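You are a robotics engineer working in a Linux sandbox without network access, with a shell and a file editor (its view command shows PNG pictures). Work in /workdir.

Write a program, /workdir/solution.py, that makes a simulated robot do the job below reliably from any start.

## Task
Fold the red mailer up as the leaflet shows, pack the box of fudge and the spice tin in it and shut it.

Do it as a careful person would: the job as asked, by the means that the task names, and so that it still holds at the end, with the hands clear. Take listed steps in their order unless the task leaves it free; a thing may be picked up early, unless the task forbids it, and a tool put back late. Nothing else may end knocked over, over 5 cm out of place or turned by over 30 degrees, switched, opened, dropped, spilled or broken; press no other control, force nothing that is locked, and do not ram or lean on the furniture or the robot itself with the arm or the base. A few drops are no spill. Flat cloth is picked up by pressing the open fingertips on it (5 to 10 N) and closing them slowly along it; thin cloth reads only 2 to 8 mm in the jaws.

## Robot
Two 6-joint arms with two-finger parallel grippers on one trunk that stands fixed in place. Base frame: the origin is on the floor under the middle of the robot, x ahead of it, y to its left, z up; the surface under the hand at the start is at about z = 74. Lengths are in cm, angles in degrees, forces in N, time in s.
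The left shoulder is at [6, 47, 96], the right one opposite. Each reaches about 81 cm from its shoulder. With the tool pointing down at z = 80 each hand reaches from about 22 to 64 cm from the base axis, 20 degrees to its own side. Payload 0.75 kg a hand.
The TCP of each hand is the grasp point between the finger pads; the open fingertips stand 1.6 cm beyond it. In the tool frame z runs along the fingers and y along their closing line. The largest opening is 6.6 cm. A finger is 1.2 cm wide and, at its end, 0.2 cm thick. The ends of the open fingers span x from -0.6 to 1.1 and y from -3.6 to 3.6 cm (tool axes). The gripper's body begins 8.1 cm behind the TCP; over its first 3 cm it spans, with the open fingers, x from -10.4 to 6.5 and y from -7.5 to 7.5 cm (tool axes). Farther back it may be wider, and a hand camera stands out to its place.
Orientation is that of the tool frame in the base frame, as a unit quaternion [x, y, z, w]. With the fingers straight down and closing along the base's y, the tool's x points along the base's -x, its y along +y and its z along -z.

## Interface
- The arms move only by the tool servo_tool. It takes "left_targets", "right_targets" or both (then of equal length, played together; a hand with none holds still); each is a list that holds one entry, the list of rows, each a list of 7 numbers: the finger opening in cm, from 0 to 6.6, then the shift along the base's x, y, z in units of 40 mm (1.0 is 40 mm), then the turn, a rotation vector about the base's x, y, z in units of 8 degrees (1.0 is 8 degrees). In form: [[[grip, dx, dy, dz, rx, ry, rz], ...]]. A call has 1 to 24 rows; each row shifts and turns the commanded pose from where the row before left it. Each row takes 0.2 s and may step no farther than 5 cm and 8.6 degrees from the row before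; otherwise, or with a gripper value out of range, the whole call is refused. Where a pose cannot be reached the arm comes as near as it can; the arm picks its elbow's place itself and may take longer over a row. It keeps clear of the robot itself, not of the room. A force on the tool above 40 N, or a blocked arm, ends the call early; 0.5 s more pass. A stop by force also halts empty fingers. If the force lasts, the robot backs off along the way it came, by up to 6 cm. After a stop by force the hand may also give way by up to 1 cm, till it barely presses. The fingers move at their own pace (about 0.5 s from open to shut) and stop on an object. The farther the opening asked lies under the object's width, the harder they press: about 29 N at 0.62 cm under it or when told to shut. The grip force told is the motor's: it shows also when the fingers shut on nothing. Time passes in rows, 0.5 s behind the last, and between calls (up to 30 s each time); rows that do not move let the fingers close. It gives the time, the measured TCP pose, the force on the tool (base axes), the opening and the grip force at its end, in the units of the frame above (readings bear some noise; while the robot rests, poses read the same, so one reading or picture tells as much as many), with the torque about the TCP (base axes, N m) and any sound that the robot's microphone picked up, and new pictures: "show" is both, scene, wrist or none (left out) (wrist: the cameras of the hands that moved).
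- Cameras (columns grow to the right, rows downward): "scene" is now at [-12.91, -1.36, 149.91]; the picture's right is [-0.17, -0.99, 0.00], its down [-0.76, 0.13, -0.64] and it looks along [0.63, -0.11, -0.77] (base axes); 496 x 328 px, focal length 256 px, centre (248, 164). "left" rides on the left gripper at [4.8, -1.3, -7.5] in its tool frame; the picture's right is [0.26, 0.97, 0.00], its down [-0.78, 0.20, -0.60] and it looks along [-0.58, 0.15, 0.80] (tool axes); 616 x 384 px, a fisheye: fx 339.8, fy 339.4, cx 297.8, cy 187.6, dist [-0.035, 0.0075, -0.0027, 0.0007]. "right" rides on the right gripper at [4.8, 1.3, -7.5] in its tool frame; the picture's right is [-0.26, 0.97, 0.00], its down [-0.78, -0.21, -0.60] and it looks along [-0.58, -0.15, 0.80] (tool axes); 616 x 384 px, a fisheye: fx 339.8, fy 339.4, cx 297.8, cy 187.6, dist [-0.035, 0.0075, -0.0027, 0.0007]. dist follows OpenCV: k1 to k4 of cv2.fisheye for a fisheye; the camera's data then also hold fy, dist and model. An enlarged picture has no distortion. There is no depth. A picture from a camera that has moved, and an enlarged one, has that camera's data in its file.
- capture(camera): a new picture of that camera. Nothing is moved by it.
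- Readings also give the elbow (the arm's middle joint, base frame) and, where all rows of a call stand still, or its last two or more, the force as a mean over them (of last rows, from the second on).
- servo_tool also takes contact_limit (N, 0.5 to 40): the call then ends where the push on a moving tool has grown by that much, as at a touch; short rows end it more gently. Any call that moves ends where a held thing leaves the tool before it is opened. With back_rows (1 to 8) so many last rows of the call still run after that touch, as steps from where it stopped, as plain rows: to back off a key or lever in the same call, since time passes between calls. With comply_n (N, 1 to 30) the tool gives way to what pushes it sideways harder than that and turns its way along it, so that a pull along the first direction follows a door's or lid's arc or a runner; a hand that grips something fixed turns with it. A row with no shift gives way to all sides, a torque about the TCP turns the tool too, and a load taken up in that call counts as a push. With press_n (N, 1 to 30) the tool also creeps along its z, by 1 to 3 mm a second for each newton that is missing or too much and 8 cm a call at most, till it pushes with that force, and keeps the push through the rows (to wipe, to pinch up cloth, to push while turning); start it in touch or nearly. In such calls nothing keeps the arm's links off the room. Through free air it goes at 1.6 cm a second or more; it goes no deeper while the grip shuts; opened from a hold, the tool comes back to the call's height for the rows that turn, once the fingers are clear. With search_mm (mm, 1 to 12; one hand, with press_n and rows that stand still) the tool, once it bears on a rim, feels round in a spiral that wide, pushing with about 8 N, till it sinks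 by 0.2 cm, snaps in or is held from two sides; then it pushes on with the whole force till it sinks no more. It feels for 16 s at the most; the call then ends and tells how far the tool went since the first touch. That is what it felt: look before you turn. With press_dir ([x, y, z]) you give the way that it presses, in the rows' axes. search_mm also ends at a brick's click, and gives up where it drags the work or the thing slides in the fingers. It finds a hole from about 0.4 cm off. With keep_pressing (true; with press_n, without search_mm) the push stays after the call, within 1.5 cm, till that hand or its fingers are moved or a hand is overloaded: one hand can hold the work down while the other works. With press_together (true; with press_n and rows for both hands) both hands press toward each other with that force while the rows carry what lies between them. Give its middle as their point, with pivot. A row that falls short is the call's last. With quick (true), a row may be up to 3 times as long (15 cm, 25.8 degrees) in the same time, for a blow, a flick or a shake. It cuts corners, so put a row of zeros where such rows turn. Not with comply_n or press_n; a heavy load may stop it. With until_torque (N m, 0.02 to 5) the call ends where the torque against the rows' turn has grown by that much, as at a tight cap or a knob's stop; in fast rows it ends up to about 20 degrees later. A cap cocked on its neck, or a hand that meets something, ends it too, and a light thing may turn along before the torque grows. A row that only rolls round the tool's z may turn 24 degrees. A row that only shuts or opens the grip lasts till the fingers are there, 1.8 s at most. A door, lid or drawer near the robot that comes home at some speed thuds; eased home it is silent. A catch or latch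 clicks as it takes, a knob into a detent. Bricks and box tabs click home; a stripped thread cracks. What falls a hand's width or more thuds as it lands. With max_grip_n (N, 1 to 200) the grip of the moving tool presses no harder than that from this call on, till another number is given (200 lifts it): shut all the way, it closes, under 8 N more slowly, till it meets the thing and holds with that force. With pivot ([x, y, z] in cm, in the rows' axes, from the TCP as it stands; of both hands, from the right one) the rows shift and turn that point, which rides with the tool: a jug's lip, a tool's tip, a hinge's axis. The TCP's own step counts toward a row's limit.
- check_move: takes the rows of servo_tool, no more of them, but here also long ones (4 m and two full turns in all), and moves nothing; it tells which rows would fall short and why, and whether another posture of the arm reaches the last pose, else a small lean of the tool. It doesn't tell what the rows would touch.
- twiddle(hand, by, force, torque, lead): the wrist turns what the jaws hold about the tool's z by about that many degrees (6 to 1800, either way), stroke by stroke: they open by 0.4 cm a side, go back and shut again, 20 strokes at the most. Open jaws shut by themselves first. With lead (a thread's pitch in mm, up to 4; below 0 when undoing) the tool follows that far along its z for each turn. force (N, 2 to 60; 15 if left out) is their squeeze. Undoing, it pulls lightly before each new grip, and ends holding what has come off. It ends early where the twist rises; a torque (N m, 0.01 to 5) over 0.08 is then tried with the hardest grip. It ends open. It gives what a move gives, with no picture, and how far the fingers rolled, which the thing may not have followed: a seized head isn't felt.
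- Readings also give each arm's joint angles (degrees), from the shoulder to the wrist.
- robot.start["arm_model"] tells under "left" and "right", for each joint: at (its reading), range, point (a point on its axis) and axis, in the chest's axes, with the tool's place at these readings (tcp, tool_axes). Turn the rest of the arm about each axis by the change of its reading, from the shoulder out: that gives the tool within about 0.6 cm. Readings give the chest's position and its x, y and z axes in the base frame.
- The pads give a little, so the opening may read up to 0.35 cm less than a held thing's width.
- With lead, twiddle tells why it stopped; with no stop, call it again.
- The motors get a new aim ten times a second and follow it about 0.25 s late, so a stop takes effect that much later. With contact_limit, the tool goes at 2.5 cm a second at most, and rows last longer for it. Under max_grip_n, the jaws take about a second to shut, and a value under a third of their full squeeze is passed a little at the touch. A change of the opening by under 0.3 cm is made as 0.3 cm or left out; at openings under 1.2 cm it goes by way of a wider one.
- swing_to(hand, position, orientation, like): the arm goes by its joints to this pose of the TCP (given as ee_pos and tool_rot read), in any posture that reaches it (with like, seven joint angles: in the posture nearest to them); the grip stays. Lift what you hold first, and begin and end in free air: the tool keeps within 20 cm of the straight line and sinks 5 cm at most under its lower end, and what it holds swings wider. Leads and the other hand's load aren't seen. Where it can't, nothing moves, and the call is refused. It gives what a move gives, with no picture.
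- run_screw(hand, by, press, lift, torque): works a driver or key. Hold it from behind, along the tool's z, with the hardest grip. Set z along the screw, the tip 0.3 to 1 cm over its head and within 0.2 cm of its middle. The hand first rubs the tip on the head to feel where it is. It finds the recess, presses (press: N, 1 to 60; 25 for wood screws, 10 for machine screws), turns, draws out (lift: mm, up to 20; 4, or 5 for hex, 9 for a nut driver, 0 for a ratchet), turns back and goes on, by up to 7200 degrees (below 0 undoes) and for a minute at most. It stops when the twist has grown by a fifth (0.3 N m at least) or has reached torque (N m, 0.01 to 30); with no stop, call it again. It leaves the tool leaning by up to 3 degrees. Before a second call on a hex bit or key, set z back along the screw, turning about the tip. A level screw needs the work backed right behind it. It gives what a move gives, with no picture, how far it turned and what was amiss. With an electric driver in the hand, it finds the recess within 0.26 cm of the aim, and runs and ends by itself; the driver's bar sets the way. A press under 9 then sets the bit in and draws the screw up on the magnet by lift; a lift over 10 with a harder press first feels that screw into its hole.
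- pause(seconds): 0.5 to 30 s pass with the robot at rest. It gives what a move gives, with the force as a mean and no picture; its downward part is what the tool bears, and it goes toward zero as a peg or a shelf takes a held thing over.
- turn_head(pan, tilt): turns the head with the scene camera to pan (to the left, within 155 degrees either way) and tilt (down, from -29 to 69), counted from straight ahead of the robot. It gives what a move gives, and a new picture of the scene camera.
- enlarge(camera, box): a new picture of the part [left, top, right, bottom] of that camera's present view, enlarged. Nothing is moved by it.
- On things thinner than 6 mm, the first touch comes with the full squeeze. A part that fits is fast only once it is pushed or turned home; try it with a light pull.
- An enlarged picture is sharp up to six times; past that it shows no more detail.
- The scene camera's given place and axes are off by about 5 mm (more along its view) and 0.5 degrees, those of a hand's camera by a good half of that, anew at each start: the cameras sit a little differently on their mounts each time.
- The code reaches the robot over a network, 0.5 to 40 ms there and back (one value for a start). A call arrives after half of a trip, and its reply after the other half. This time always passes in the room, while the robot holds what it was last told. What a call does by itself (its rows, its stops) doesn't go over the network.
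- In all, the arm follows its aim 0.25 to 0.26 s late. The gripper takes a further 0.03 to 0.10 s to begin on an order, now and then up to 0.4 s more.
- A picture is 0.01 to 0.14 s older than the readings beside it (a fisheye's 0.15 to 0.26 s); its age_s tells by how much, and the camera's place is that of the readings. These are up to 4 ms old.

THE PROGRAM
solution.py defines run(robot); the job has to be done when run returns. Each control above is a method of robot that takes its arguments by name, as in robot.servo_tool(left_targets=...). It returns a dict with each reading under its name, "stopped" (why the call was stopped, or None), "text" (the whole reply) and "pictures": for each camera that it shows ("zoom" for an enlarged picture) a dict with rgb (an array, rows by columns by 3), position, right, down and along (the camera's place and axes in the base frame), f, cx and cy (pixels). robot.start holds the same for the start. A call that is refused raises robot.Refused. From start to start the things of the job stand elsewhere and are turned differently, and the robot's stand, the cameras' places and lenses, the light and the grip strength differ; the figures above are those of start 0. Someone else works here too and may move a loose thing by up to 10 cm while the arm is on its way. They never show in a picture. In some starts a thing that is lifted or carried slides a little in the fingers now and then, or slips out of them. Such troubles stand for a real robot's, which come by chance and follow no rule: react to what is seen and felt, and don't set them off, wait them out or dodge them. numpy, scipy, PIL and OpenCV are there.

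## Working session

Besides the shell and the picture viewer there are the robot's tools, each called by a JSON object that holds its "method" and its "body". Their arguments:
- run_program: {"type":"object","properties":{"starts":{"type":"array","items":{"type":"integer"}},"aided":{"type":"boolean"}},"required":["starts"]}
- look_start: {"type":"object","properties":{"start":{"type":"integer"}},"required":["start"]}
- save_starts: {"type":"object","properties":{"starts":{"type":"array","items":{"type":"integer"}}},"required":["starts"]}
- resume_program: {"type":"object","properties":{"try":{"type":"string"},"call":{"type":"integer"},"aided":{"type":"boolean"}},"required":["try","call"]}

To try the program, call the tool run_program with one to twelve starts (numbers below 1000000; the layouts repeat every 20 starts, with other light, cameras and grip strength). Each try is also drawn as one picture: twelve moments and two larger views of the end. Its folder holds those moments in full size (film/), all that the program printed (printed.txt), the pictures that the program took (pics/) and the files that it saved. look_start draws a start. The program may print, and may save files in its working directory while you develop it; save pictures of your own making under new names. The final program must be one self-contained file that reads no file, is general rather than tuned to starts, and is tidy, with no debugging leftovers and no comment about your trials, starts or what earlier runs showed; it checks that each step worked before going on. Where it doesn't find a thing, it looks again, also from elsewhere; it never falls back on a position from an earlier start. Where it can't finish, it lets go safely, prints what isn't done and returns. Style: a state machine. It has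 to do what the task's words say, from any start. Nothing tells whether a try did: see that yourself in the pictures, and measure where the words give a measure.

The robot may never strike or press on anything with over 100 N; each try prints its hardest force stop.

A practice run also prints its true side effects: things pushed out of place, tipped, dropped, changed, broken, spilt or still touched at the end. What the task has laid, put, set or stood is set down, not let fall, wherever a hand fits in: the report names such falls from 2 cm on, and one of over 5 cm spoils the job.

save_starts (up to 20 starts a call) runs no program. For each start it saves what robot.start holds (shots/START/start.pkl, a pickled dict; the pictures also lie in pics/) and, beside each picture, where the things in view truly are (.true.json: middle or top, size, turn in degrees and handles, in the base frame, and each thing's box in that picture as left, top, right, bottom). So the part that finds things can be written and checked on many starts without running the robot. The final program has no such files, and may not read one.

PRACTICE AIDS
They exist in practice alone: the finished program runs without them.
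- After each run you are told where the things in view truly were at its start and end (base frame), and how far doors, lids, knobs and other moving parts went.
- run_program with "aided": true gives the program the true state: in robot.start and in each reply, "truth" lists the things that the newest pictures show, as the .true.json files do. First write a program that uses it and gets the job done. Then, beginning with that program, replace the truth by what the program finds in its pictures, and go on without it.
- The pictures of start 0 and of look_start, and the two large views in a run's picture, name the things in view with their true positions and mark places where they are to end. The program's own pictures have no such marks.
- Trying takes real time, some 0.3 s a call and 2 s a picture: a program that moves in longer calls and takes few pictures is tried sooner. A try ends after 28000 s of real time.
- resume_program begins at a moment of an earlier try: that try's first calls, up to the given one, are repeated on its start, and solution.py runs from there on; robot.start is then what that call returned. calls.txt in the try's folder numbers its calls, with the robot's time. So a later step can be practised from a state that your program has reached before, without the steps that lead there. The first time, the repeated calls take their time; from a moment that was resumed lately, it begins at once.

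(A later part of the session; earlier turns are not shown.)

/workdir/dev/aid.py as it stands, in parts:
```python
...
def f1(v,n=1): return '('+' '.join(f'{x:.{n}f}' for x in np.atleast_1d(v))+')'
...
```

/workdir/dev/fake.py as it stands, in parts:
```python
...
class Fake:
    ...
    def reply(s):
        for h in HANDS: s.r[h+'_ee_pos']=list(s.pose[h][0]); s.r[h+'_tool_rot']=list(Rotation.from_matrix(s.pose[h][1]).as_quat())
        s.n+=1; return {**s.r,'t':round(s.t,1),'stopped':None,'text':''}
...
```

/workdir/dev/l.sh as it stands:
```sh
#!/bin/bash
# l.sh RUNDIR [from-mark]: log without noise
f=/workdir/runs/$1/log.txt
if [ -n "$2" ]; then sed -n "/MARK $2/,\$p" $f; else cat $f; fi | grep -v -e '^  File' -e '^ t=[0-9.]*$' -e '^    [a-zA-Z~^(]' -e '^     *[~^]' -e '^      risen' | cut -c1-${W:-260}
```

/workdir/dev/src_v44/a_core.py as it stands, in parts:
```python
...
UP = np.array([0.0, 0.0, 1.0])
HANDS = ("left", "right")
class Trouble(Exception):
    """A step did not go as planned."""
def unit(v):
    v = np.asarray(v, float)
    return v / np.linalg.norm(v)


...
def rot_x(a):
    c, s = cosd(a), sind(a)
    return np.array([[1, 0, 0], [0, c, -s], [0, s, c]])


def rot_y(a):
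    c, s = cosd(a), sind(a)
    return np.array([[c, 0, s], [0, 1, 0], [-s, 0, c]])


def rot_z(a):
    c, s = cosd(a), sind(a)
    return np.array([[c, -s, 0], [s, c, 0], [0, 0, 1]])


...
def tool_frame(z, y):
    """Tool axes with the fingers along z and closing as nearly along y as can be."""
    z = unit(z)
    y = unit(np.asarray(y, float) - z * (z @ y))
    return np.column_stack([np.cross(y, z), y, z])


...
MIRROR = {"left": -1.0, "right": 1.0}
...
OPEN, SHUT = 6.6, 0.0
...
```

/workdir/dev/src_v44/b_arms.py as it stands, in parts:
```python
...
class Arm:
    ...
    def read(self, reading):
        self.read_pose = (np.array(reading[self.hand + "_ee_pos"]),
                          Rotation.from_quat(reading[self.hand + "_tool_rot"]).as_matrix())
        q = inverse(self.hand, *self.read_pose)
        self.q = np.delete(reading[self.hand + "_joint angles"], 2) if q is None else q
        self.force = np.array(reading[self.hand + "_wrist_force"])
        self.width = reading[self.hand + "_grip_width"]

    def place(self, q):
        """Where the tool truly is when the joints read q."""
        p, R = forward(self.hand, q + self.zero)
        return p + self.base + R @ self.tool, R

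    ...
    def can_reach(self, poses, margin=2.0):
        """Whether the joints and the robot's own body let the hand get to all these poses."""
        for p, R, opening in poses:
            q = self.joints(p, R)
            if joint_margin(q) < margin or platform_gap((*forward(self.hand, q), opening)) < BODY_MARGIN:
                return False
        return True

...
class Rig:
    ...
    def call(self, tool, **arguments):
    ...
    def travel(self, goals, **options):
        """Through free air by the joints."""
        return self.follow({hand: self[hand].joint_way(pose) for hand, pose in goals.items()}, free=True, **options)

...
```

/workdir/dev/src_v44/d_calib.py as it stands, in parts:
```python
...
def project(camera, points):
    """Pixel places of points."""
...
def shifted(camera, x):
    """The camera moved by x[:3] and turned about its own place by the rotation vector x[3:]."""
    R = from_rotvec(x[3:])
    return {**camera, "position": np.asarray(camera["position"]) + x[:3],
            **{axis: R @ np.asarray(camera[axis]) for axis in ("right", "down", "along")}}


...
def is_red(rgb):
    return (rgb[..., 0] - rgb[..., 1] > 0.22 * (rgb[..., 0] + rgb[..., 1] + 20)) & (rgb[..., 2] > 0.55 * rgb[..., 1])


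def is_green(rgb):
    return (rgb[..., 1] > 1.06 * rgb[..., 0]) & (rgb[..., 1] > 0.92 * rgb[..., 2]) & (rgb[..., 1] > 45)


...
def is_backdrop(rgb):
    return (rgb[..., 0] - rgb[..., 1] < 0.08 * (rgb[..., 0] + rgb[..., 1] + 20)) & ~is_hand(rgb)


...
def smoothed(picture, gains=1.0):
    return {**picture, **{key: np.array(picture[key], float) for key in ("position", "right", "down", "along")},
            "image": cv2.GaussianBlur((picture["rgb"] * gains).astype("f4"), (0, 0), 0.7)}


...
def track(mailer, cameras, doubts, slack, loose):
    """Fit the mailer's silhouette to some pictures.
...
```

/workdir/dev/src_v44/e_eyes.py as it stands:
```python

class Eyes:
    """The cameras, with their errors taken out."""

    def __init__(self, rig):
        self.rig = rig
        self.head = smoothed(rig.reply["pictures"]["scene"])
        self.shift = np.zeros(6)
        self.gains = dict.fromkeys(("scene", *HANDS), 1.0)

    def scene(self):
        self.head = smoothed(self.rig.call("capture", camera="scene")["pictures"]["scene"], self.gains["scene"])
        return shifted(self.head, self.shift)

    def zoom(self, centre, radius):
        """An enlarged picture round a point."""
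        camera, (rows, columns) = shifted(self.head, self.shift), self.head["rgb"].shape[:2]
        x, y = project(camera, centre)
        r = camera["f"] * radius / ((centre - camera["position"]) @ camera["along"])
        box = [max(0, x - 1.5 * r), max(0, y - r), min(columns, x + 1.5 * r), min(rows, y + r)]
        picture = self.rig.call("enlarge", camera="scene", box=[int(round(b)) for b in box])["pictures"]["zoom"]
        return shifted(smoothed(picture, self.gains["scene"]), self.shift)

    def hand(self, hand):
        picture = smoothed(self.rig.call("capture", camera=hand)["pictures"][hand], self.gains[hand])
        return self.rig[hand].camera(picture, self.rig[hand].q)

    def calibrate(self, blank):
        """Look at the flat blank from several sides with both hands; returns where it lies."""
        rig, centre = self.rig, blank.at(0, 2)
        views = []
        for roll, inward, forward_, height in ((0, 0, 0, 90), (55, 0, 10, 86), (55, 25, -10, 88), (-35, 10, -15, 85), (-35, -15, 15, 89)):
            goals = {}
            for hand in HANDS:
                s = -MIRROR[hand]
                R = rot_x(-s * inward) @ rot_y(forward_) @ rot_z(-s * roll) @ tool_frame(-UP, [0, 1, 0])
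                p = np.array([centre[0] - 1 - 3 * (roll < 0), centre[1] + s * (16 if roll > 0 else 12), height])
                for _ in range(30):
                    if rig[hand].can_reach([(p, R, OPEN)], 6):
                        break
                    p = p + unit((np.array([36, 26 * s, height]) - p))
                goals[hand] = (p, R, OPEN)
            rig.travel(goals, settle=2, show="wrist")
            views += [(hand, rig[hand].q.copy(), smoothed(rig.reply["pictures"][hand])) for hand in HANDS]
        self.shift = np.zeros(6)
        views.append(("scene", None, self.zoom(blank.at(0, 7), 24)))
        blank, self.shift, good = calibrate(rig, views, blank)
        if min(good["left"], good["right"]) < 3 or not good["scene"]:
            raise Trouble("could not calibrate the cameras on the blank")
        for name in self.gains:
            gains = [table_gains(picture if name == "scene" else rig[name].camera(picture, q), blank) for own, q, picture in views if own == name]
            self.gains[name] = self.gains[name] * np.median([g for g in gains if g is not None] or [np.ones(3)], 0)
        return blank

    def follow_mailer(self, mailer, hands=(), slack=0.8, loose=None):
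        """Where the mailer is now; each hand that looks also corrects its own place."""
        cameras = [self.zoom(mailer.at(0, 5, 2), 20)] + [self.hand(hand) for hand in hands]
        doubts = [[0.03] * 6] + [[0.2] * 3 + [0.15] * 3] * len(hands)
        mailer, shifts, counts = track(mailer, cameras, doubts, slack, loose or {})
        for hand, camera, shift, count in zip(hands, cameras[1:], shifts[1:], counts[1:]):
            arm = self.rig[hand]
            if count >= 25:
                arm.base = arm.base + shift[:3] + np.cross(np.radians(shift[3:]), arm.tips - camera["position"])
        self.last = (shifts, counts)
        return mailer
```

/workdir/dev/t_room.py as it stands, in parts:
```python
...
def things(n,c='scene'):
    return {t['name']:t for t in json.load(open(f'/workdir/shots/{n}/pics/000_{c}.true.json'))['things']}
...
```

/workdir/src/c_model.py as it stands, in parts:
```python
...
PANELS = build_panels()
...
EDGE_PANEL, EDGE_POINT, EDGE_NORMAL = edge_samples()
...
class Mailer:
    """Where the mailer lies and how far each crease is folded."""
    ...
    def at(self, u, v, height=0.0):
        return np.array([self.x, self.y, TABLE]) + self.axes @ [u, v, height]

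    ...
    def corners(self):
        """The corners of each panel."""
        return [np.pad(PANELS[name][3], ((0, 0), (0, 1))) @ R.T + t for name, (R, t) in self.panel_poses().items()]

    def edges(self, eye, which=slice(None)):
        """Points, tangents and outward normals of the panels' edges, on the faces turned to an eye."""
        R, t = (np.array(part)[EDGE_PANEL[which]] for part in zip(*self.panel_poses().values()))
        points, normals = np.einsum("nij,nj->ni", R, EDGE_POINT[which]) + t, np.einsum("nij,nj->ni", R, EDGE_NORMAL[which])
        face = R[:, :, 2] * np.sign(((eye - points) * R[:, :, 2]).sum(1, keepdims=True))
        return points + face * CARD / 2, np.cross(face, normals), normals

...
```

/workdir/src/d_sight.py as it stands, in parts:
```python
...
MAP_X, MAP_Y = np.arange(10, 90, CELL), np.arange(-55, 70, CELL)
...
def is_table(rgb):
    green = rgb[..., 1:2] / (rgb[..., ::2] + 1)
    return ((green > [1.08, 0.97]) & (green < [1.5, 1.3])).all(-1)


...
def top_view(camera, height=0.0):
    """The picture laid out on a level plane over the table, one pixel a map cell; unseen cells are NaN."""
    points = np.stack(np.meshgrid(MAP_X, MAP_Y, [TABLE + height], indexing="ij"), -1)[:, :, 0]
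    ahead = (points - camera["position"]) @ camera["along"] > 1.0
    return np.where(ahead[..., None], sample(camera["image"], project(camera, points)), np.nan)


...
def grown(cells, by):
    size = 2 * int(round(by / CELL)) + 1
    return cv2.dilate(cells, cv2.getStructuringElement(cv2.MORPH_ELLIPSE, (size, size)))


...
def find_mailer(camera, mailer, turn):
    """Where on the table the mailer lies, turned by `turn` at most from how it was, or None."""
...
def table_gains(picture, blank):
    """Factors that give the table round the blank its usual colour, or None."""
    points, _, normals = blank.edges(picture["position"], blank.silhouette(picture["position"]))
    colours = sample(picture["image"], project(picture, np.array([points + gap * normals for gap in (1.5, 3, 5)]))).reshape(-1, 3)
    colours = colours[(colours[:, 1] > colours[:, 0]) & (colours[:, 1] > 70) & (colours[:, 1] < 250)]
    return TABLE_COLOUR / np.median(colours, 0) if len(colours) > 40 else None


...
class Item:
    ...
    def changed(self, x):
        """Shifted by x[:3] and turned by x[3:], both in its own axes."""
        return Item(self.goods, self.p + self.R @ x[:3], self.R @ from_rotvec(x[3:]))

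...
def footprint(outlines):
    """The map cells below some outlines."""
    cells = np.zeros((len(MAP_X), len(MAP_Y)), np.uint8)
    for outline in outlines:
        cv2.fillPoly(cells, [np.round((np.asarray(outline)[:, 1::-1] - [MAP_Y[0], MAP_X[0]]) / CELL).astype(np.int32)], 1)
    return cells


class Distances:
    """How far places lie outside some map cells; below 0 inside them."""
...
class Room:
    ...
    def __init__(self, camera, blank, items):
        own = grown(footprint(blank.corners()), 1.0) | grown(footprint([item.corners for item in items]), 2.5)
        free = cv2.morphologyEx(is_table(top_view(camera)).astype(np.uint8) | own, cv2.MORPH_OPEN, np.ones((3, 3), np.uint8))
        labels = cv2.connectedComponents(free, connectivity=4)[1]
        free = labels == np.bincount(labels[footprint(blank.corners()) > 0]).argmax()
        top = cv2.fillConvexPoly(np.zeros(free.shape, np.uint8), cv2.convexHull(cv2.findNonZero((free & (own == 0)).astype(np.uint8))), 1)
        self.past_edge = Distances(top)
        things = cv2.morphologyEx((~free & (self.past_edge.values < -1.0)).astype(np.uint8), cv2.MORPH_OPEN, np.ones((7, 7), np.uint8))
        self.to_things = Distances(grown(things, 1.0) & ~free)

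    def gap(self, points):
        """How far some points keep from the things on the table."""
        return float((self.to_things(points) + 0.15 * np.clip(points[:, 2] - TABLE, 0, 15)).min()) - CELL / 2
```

View /tmp/top.png

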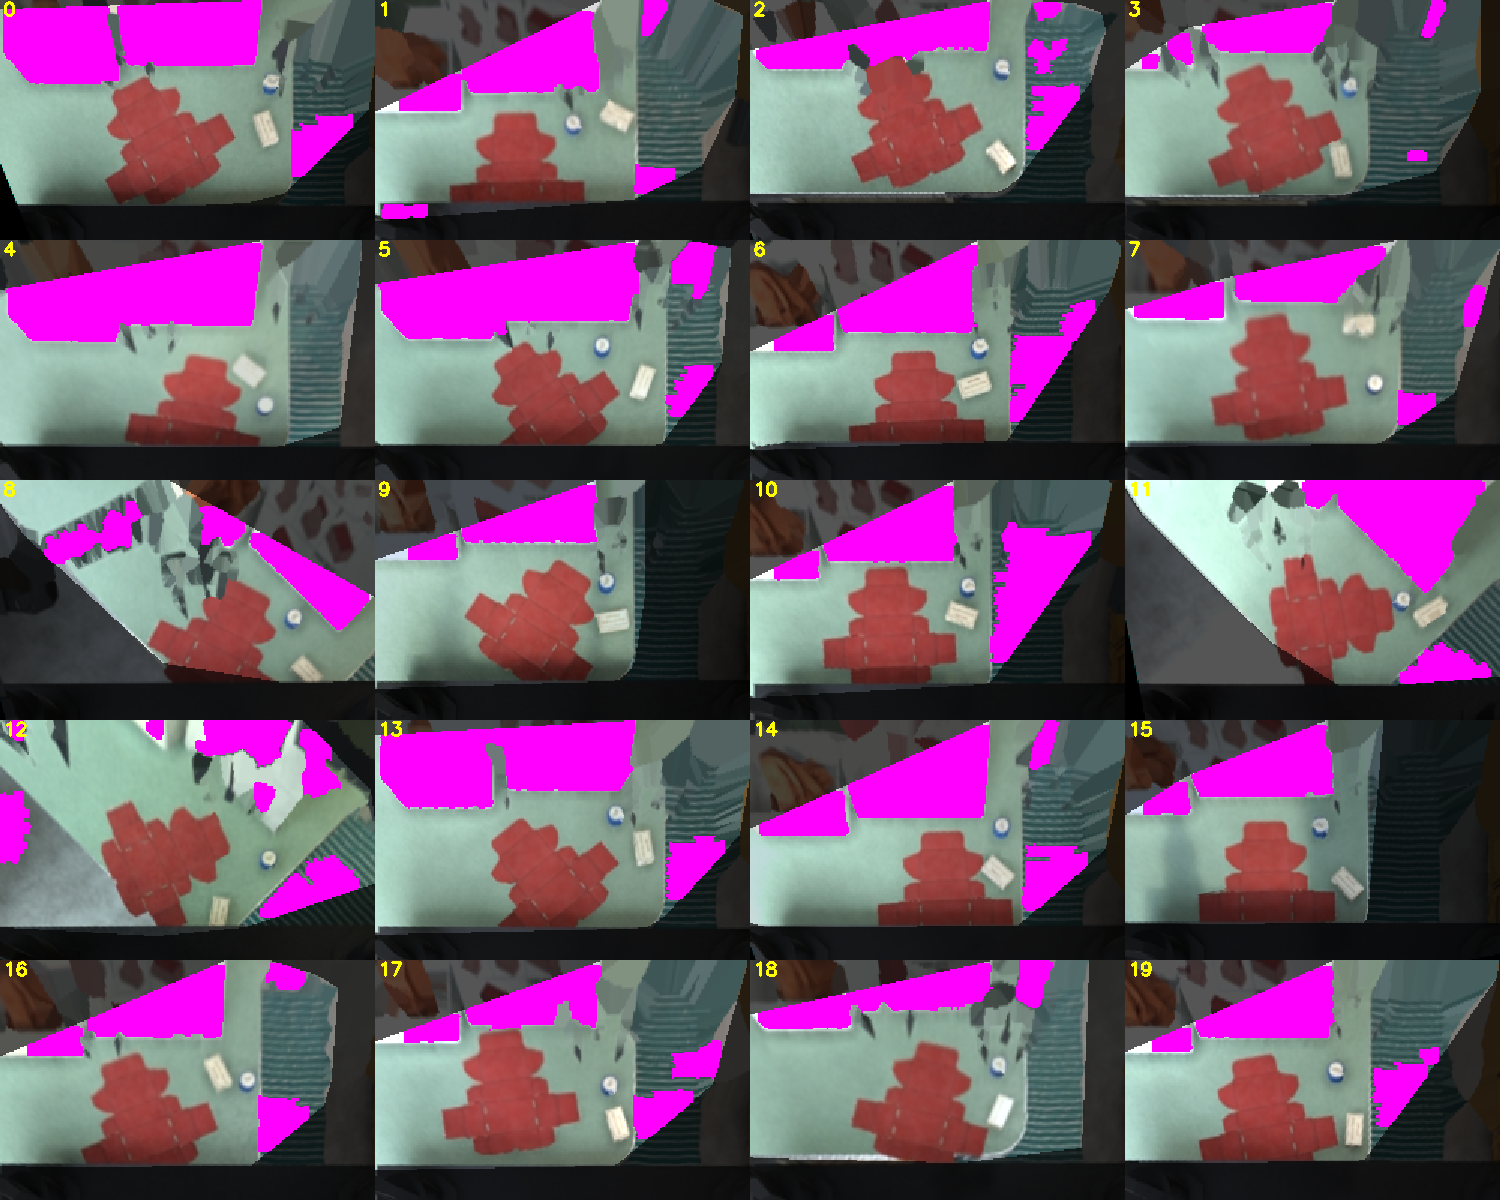

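```bash
cd /workdir; cat > /tmp/c.py <<'EOF'
__name__='x'
exec(open('/workdir/dev/t_room.py').read())
EDGE={0:-27,1:-17,2:-21,3:-11,4:-26,5:-27,6:-17,7:-21,9:-16,10:-10.5,13:-26,14:-21,15:-11,16:-17,17:-17,18:-21,19:-11}
for n,e in EDGE.items():
    S=pickle.load(open(f'/workdir/shots/{n}/start.pkl','rb')); t=things(n)['red mailer']; m=Mailer(*t['centre'][:2],t['yaw'])
    g=table_gains(smoothed(S['pictures']['scene']),m); cam=smoothed(S['pictures']['scene'],g); v=top_view(cam)
    X,Y=np.meshgrid(MAP_X,MAP_Y,indexing='ij'); own=grown(footprint(m.corners()),2)>0
    def st(mask):
        c=v[mask]; c=c[~np.isnan(c[:,0])]; f=lambda a: np.percentile(a,[2,50,98]).round(2).tolist()
        return f"G/R {f(c[:,1]/(c[:,0]+1))} G/B {f(c[:,1]/(c[:,2]+1))} G {np.percentile(c[:,1],[2,50,98]).round().tolist()}"
    print(n,'T',st((X>25)&(X<50)&(Y>e+2)&(Y<65)&~own&is_green(v)),'| rug',st((X>25)&(X<55)&(Y<e-3)&(Y>e-15)))
EOF
python3 /tmp/c.py
```

```text
0 T G/R [1.13, 1.22, 1.25] G/B [1.09, 1.11, 1.17] G [84.0, 154.0, 201.0] | rug G/R [1.18, 1.48, 2.23] G/B [0.96, 1.0, 1.04] G [56.0, 72.0, 108.0]
1 T G/R [1.12, 1.21, 1.23] G/B [1.06, 1.1, 1.15] G [112.0, 165.0, 212.0] | rug G/R [1.13, 1.31, 1.85] G/B [0.98, 1.02, 1.05] G [70.0, 88.0, 121.0]
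2 T G/R [1.08, 1.21, 1.24] G/B [1.0, 1.09, 1.13] G [122.0, 168.0, 205.0] | rug G/R [1.26, 1.55, 2.24] G/B [0.96, 0.98, 1.02] G [69.0, 86.0, 124.0]
3 T G/R [1.12, 1.22, 1.23] G/B [1.08, 1.1, 1.14] G [100.0, 170.0, 205.0] | rug G/R [1.15, 1.35, 1.89] G/B [0.96, 0.99, 1.01] G [60.0, 77.0, 102.0]
4 T G/R [1.13, 1.2, 1.22] G/B [1.07, 1.09, 1.13] G [102.0, 172.0, 202.0] | rug G/R [1.12, 1.3, 1.64] G/B [0.98, 1.01, 1.04] G [78.0, 96.0, 132.0]
5 T G/R [1.13, 1.22, 1.24] G/B [1.07, 1.09, 1.15] G [109.0, 162.0, 200.0] | rug G/R [1.17, 1.44, 2.05] G/B [0.99, 1.02, 1.04] G [74.0, 89.0, 131.0]
6 T G/R [1.13, 1.22, 1.24] G/B [1.08, 1.09, 1.14] G [105.0, 178.0, 223.0] | rug G/R [1.19, 1.53, 2.27] G/B [0.96, 1.01, 1.03] G [62.0, 75.0, 121.0]
7 T G/R [1.15, 1.23, 1.25] G/B [1.06, 1.08, 1.14] G [119.0, 167.0, 203.0] | rug G/R [1.18, 1.37, 1.85] G/B [0.99, 1.02, 1.03] G [69.0, 87.0, 112.0]
9 T G/R [1.14, 1.2, 1.23] G/B [1.07, 1.11, 1.15] G [77.0, 158.0, 215.0] | rug G/R [1.25, 1.62, 2.4] G/B [0.94, 0.97, 1.0] G [59.0, 71.0, 112.0]
10 T G/R [1.14, 1.21, 1.23] G/B [1.08, 1.09, 1.14] G [104.0, 186.0, 217.0] | rug G/R [1.22, 1.63, 2.59] G/B [0.96, 0.99, 1.01] G [61.0, 73.0, 110.0]
13 T G/R [1.16, 1.21, 1.22] G/B [1.08, 1.09, 1.15] G [117.0, 166.0, 209.0] | rug G/R [1.22, 1.51, 2.09] G/B [0.98, 1.01, 1.03] G [64.0, 76.0, 114.0]
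14 T G/R [1.17, 1.22, 1.23] G/B [1.05, 1.09, 1.13] G [116.0, 194.0, 220.0] | rug G/R [1.22, 1.47, 2.09] G/B [0.96, 1.0, 1.01] G [66.0, 84.0, 121.0]
15 T G/R [1.16, 1.24, 1.28] G/B [1.05, 1.08, 1.11] G [87.0, 154.0, 207.0] | rug G/R [1.26, 1.63, 2.55] G/B [0.92, 0.95, 0.97] G [57.0, 68.0, 105.0]
16 T G/R [1.16, 1.21, 1.24] G/B [1.08, 1.1, 1.13] G [118.0, 165.0, 195.0] | rug G/R [1.19, 1.42, 1.96] G/B [0.97, 1.0, 1.02] G [74.0, 96.0, 128.0]
17 T G/R [1.13, 1.21, 1.23] G/B [1.05, 1.09, 1.13] G [120.0, 166.0, 206.0] | rug G/R [1.2, 1.47, 2.21] G/B [0.98, 1.01, 1.02] G [68.0, 83.0, 118.0]
18 T G/R [1.09, 1.21, 1.23] G/B [1.04, 1.1, 1.13] G [135.0, 166.0, 185.0] | rug G/R [1.22, 1.4, 1.72] G/B [0.99, 1.0, 1.02] G [79.0, 101.0, 131.0]
19 T G/R [1.13, 1.22, 1.24] G/B [1.06, 1.08, 1.13] G [127.0, 176.0, 210.0] | rug G/R [1.26, 1.53, 2.2] G/B [0.99, 1.01, 1.03] G [65.0, 82.0, 118.0]
```

```bash
cd /workdir; sed -i 's/(green > \[1.08, 0.97\]) & (green < \[1.5, 1.3\])/(green > [1.11, 1.045]) \& (green < [1.34, 1.35])/' src/d_sight.py; grep -n "green >" src/d_sight.py; python3 dev/t_room.py >/dev/null; python3 -c "
import cv2; i=cv2.imread('/tmp/top.png'); cv2.imwrite('/tmp/top.png',cv2.resize(i,None,fx=0.8,fy=0.8,interpolation=cv2.INTER_AREA))"
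```

```text
13:    return ((green > [1.11, 1.045]) & (green < [1.34, 1.35])).all(-1)
```

View /tmp/top.png

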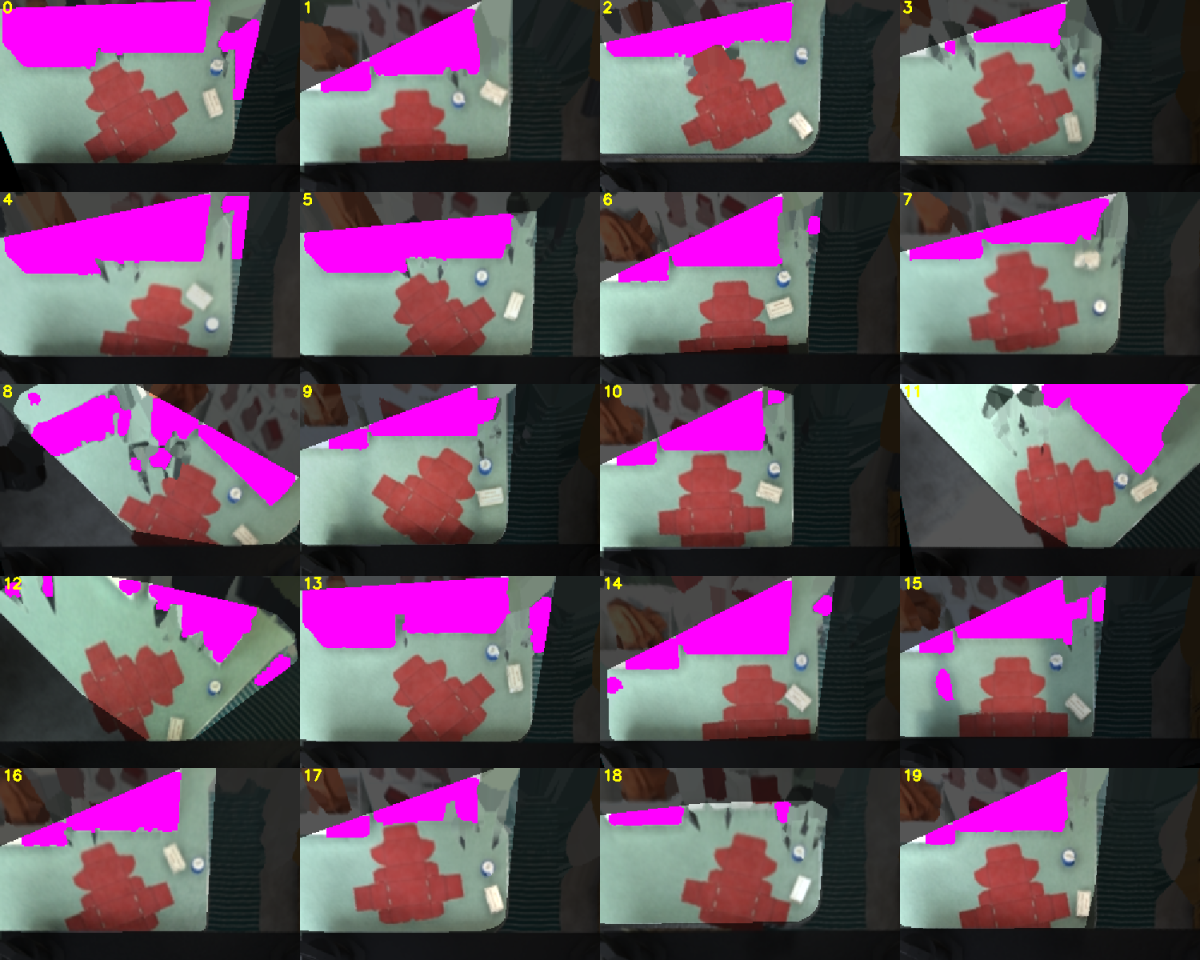

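```bash
cd /workdir; python3 - <<'EOF'
p='src/d_sight.py'; s=open(p).read()
old=s[s.index('        own = grown(footprint(blank.corners()), 1.0)'):s.index('    def gap(self, points)')]
new='''        view, below = top_view(camera), footprint(blank.corners())
        own = (grown(below, 1.0) | grown(footprint([item.corners for item in items]), 2.5)) > 0
        table = cv2.morphologyEx((is_table(view) | own).astype(np.uint8), cv2.MORPH_OPEN, np.ones((5, 5), np.uint8))
        labels = cv2.connectedComponents(table, connectivity=4)[1]
        table = (labels == np.bincount(labels[below > 0]).argmax()) & is_table(view) | (below > 0) & is_red(view)
        self.past_edge = Distances(cv2.fillConvexPoly(np.zeros_like(below), cv2.convexHull(cv2.findNonZero(table.astype(np.uint8))), 1))
        other = ~(is_green(view) & (view[..., 1] > 1.1 * view[..., 0]) | own)
        things = other & ((self.past_edge.values < -1.0) | (view[..., 1] > 140) & (MAP_X[:, None] > 50))
        self.to_things = Distances(grown(cv2.morphologyEx(things.astype(np.uint8), cv2.MORPH_OPEN, np.ones((7, 7), np.uint8)), 1.0) & other)

'''
s=s.replace(old,new)
open(p,'w').write(s)

p='src/d_calib.py'; s=open(p).read()
s+='''

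def covered(mailer, camera):
    """Which pixels of a picture the mailer would fill."""
    mask, points = np.zeros(camera["image"].shape[:2], np.uint8), mailer.edges(camera["position"])[0]
    pixels = np.round(4 * np.clip(project(camera, points), -2000, 3000)).astype(np.int32)
    ahead = (points - camera["position"]) @ camera["along"] > 0.5
    for k in range(len(PANELS)):
        if (ahead & (EDGE_PANEL == k)).sum() > 2:
            cv2.fillPoly(mask, [pixels[ahead & (EDGE_PANEL == k)]], 1, shift=2)
    return mask


def scan(mailer, cameras, name, span):
    """The mailer with one crease at the angle, within a span, at which it best fills the red of some pictures."""
    votes = [is_red(camera["image"]) * 1.0 - is_backdrop(camera["image"]) for camera in cameras]
    angles = mailer.angles[name] + np.arange(-span, span + 1, 2.5)
    options = [mailer.changed(angles={name: angle}) for angle in angles[angles > -4]]
    return max(options, key=lambda m: sum(vote[covered(m, camera) > 0].sum() for vote, camera in zip(votes, cameras))
               - 3 * abs(m.angles[name] - mailer.angles[name]))


def mismatch(mailer, camera):
    """The share of the mailer's expected picture in which the table is seen instead."""
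    mask = covered(mailer, camera) > 0
    red, green = is_red(camera["image"])[mask].sum(), is_green(camera["image"])[mask].sum()
    return green / (red + green + 1)
'''
open(p,'w').write(s)

open('src/e_eyes.py','w').write('''

class Eyes:
    """The cameras, with their errors taken out."""

    def __init__(self, rig):
        self.rig = rig
        self.head = None
        self.shift = np.zeros(6)
        self.gains = dict.fromkeys(("scene", *HANDS), 1.0)

    def turn_head(self, pan, tilt):
        self.head, self.shift = smoothed(self.rig.call("turn_head", pan=pan, tilt=tilt)["pictures"]["scene"]), np.zeros(6)
        return self.head

    def scene(self):
        return shifted(smoothed(self.rig.call("capture", camera="scene")["pictures"]["scene"], self.gains["scene"]), self.shift)

    def zoom(self, centre, radius):
        """An enlarged picture round a point."""
        camera, (rows, columns) = shifted(self.head, self.shift), self.head["rgb"].shape[:2]
        x, y = project(camera, centre)
        r = camera["f"] * radius / ((centre - camera["position"]) @ camera["along"])
        box = [max(0, x - 1.5 * r), max(0, y - r), min(columns, x + 1.5 * r), min(rows, y + r)]
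        picture = self.rig.call("enlarge", camera="scene", box=[int(round(b)) for b in box])["pictures"]["zoom"]
        return shifted(smoothed(picture, self.gains["scene"]), self.shift)

    def hand(self, hand):
        picture = smoothed(self.rig.call("capture", camera=hand)["pictures"][hand], self.gains[hand])
        return self.rig[hand].camera(picture, self.rig[hand].q)

    def calibrate(self, blank, aside):
        """Look at the flat blank from several sides with both hands, which end at the poses `aside`; returns where it lies."""
        rig, centre = self.rig, blank.at(0, 2)
        self.shift, self.gains, views = np.zeros(6), dict.fromkeys(self.gains, 1.0), []
        for roll, inward, ahead, height in ((0, 0, 0, 90), (55, 0, 10, 86), (55, 25, -10, 88), (-35, 10, -15, 85), (-35, -15, 15, 89)):
            goals = {}
            for hand in HANDS:
                s = -MIRROR[hand]
                R = rot_x(-s * inward) @ rot_y(ahead) @ rot_z(-s * roll) @ tool_frame(-UP, [0, 1, 0])
                p = np.array([centre[0] - 1 - 3 * (roll < 0), centre[1] + s * (16 if roll > 0 else 12), height])
                for _ in range(30):
                    if rig[hand].can_reach([(p, R, OPEN)], 6):
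                        break
                    p = p + unit((np.array([36, 26 * s, height]) - p))
                goals[hand] = (p, R, OPEN)
            rig.travel(goals, settle=2, show="wrist")
            views += [(hand, rig[hand].q.copy(), smoothed(rig.reply["pictures"][hand])) for hand in HANDS]
        rig.travel(aside)
        views.append(("scene", None, self.zoom(blank.at(0, 7), 24)))
        blank, self.shift, good = calibrate(rig, views, blank)
        print("   calibration", good)
        if min(good["left"], good["right"]) < 3 or not good["scene"]:
            raise Trouble("could not calibrate the cameras on the blank")
        for name in self.gains:
            gains = [table_gains(picture if name == "scene" else rig[name].camera(picture, q), blank) for own, q, picture in views if own == name]
            self.gains[name] = np.median([g for g in gains if g is not None] or [np.ones(3)], 0)
        return blank

    def follow_mailer(self, mailer, hands, slack, loose):
        """Where the mailer is now; each hand that looks also corrects its own place."""
        cameras = [self.zoom(mailer.at(0, 5, 2), 20)] + [self.hand(hand) for hand in hands]
        if mismatch(mailer, cameras[0]) > 0.12:
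            print("   mismatch", f1(mismatch(mailer, cameras[0]), 2))
            found = find_mailer(self.scene(), mailer, 36)
            if found is None:
                raise Trouble("lost sight of the mailer")
            if mismatch(found, cameras[0]) < mismatch(mailer, cameras[0]) - 0.04:
                mailer, slack, cameras[0] = found, 1.2, self.zoom(found.at(0, 5, 2), 20)
        for name, doubt in loose.items():
            if doubt > 6:
                mailer = scan(mailer, cameras, name, 2.5 * doubt)
        doubts = [[0.03] * 6] + [[0.2] * 3 + [0.15] * 3] * len(hands)
        mailer, shifts, counts = track(mailer, cameras, doubts, slack, {name: min(doubt, 6) for name, doubt in loose.items()})
        for hand, camera, shift, count in zip(hands, cameras[1:], shifts[1:], counts[1:]):
            arm = self.rig[hand]
            if count >= 25:
                arm.base = arm.base + shift[:3] + np.cross(np.radians(shift[3:]), arm.tips - camera["position"])
        self.last = (shifts, counts, mismatch(mailer, cameras[0]))
        return mailer
''')
EOF
for r in 037_start58 044_start58; do W=230 dev/l.sh $r | grep -e "side raised" -e "^top" -e "^closed" -e "^down" -e "^closing" -e heard -e "^up" -e squeez -e dragged -e "^raised" -e MARK -e "^deep" -e "^rolled"| cut -c1-230 | head -40; done
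```

```text
raised t=435.2 | l (31.87 8.89 9.46) e(0.21 0.07 0.16) F(-1 5 3) g6.46 || M=(32.3, 3.8, 74.2, -89.0, 0) | inner L 24.7 | outer L 90.4 | outer R 0.8 | top L 6.3
top t=437.1 | l (31.98 7.52 8.51) e(0.30 0.02 0.25) F(-2 6 4) g6.46 || M=(32.3, 3.8, 74.1, -89.0, 0) | back ear L 100.1 | inner L 37.0 | top L 43.4
top t=438.9 | l (31.95 7.11 7.80) e(0.26 -0.23 0.44) F(2 -1 5) g6.42 | top L 64.6
top t=440.6 | l (31.97 7.27 7.05) e(0.30 -0.38 0.55) F(2 -2 7) g6.42 | back ear L 99.4 | inner L 37.8 | top L 83.8
side raised t=449.9 | l (31.74 14.00 16.05) e(0.00 0.00 0.00) F(-1 0 -3) g6.43 || M=(32.3, 3.8, 74.2, -89.0, 0) | inner L 18.9 | top L 51.2
#### MARK side L t 451.0 call 342
closed in t=462.5 | l (32.34 11.20 4.69) e(0.32 0.39 0.07) F(-3 12 7) g3.39 || M=(32.4, 3.8, 74.1, -89.0, 0) | back ear L 96.7 | front ear L 95.7 | inner L 31.5 | top L 90.6
down t=465.6 | l (32.28 10.83 1.09) e(0.35 0.17 0.27) F(-0 7 4) g4.18 | back ear L 95.4 | front ear L 94.0 | inner L 50.6 | outer L 90.5 | top L 98.6
closing t=467.9 | l (32.28 11.49 0.86) e(0.36 0.04 0.06) F(3 -1 0) g2.80 | back ear L 89.4 | front ear L 89.7 | inner L 65.8 | outer L 89.1 | top L 96.1
closing t=469.6 | l (32.23 11.93 0.90) e(0.32 0.08 0.11) F(0 1 -2) g1.90 | r (34.39 -4.31 0.77) e(0.37 0.12 -0.02) F(-2 -3 18) g0.19 || M=(32.4, 3.8, 74.2, -89.0, 0) | inner L 93.3 | top L 77.0
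closing t=472.0 | l (32.20 12.21 1.04) e(0.29 0.06 0.26) F(4 1 -2) g1.30 || M=(32.4, 3.8, 74.2, -89.0, 1) | back ear R 91.3 | front 86.4 | inner L 109.4 | outer L 89.9 | top L 69.3
rolled t=474.0 | l (32.21 12.35 1.14) e(0.30 0.10 0.38) F(-0 6 0) g0.83 || M=(32.5, 3.7, 74.3, -89.0, 1) | top L 71.1
#### MARK roll L t 479.9 call 365
      >> heard: click, click
raised t=531.3 | l (32.85 11.14 0.80) e(0.37 -1.07 -0.09) F(-2 5 19) g0.83 | r (32.70 -2.32 9.33) e(0.13 -0.27 0.03) F(-1 -4 1) g6.58 || M=(33.0, 2.5, 74.4, -90.0, 2) | inner L 97.7 | inner R 21.4 | outer R 88.3 | top L 82.7 | top
top t=533.3 | r (32.84 -0.97 8.50) e(0.27 -0.24 0.24) F(-3 -7 4) g6.59 || M=(33.0, 2.4, 74.3, -90.0, 1) | back ear R 94.3 | front ear R 94.5 | inner R 32.3 | outer R 90.5 | top R 35.8
top t=535.0 | r (32.93 -0.68 7.79) e(0.35 -0.10 0.43) F(1 -4 6) g6.59 || M=(33.0, 2.4, 74.1, -89.0, 0) | top R 49.9
top t=536.8 | r (32.87 -0.58 7.22) e(0.29 0.31 0.71) F(2 2 6) g6.54 | top R 67.8
side raised t=546.0 | r (32.71 -7.43 15.90) e(0.00 0.00 0.00) F(-0 -1 -2) g6.58 || M=(33.0, 2.4, 74.4, -89.0, 2) | inner L 95.5 | inner R 17.4 | top L 85.0 | top R 40.8
#### MARK side R t 547.1 call 427
closed in t=558.0 | l (32.92 10.95 0.80) e(0.44 -1.25 -0.10) F(-2 4 18) g0.83 | r (33.10 -4.12 4.86) e(0.02 -0.01 0.22) F(-1 -4 3) g4.27 || M=(33.0, 2.3, 74.4, -90.0, 1) | inner R 29.5 | outer R 90.5 | top R 81.3
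down t=561.0 | r (33.30 -4.17 1.15) e(0.33 -0.18 0.32) F(-3 -7 5) g4.03 || M=(33.0, 2.3, 74.1, -90.0, 0) | back 90.1 | inner R 48.4 | top R 98.9
closing t=564.8 | r (33.28 -4.89 1.04) e(0.31 -0.10 0.24) F(-0 -7 1) g2.62 || M=(33.1, 2.3, 74.2, -90.0, 1) | back ear R 90.7 | front ear R 90.4 | inner L 94.7 | inner R 66.5 | outer R 89.2 | top L 85.8 | top R 95.2
closing t=566.9 | r (33.33 -5.07 1.41) e(0.36 0.10 0.63) F(1 2 0) g2.11 || M=(33.1, 2.3, 74.4, -89.0, 2) | back ear R 89.4 | front ear R 89.7 | inner L 93.9 | inner R 81.2 | top L 86.6 | top R 85.2
closing t=568.2 | r (33.41 -5.28 1.46) e(0.42 0.19 0.69) F(2 -2 0) g1.63 | inner R 95.7 | top R 75.5
rolled t=570.2 | r (33.45 -5.60 1.37) e(0.46 -0.02 0.61) F(-2 -5 1) g0.86 || M=(33.1, 2.4, 74.4, -89.0, 2) | inner R 109.8 | outer R 90.0 | top R 70.3
#### MARK roll R t 576.1 call 450
#### MARK fudge t 656.6 call 514
#### MARK tin t 712.1 call 556
#### MARK wings t 757.2 call 581
#### MARK flap t 788.6 call 603
#### MARK shut t 860.9 call 636
```

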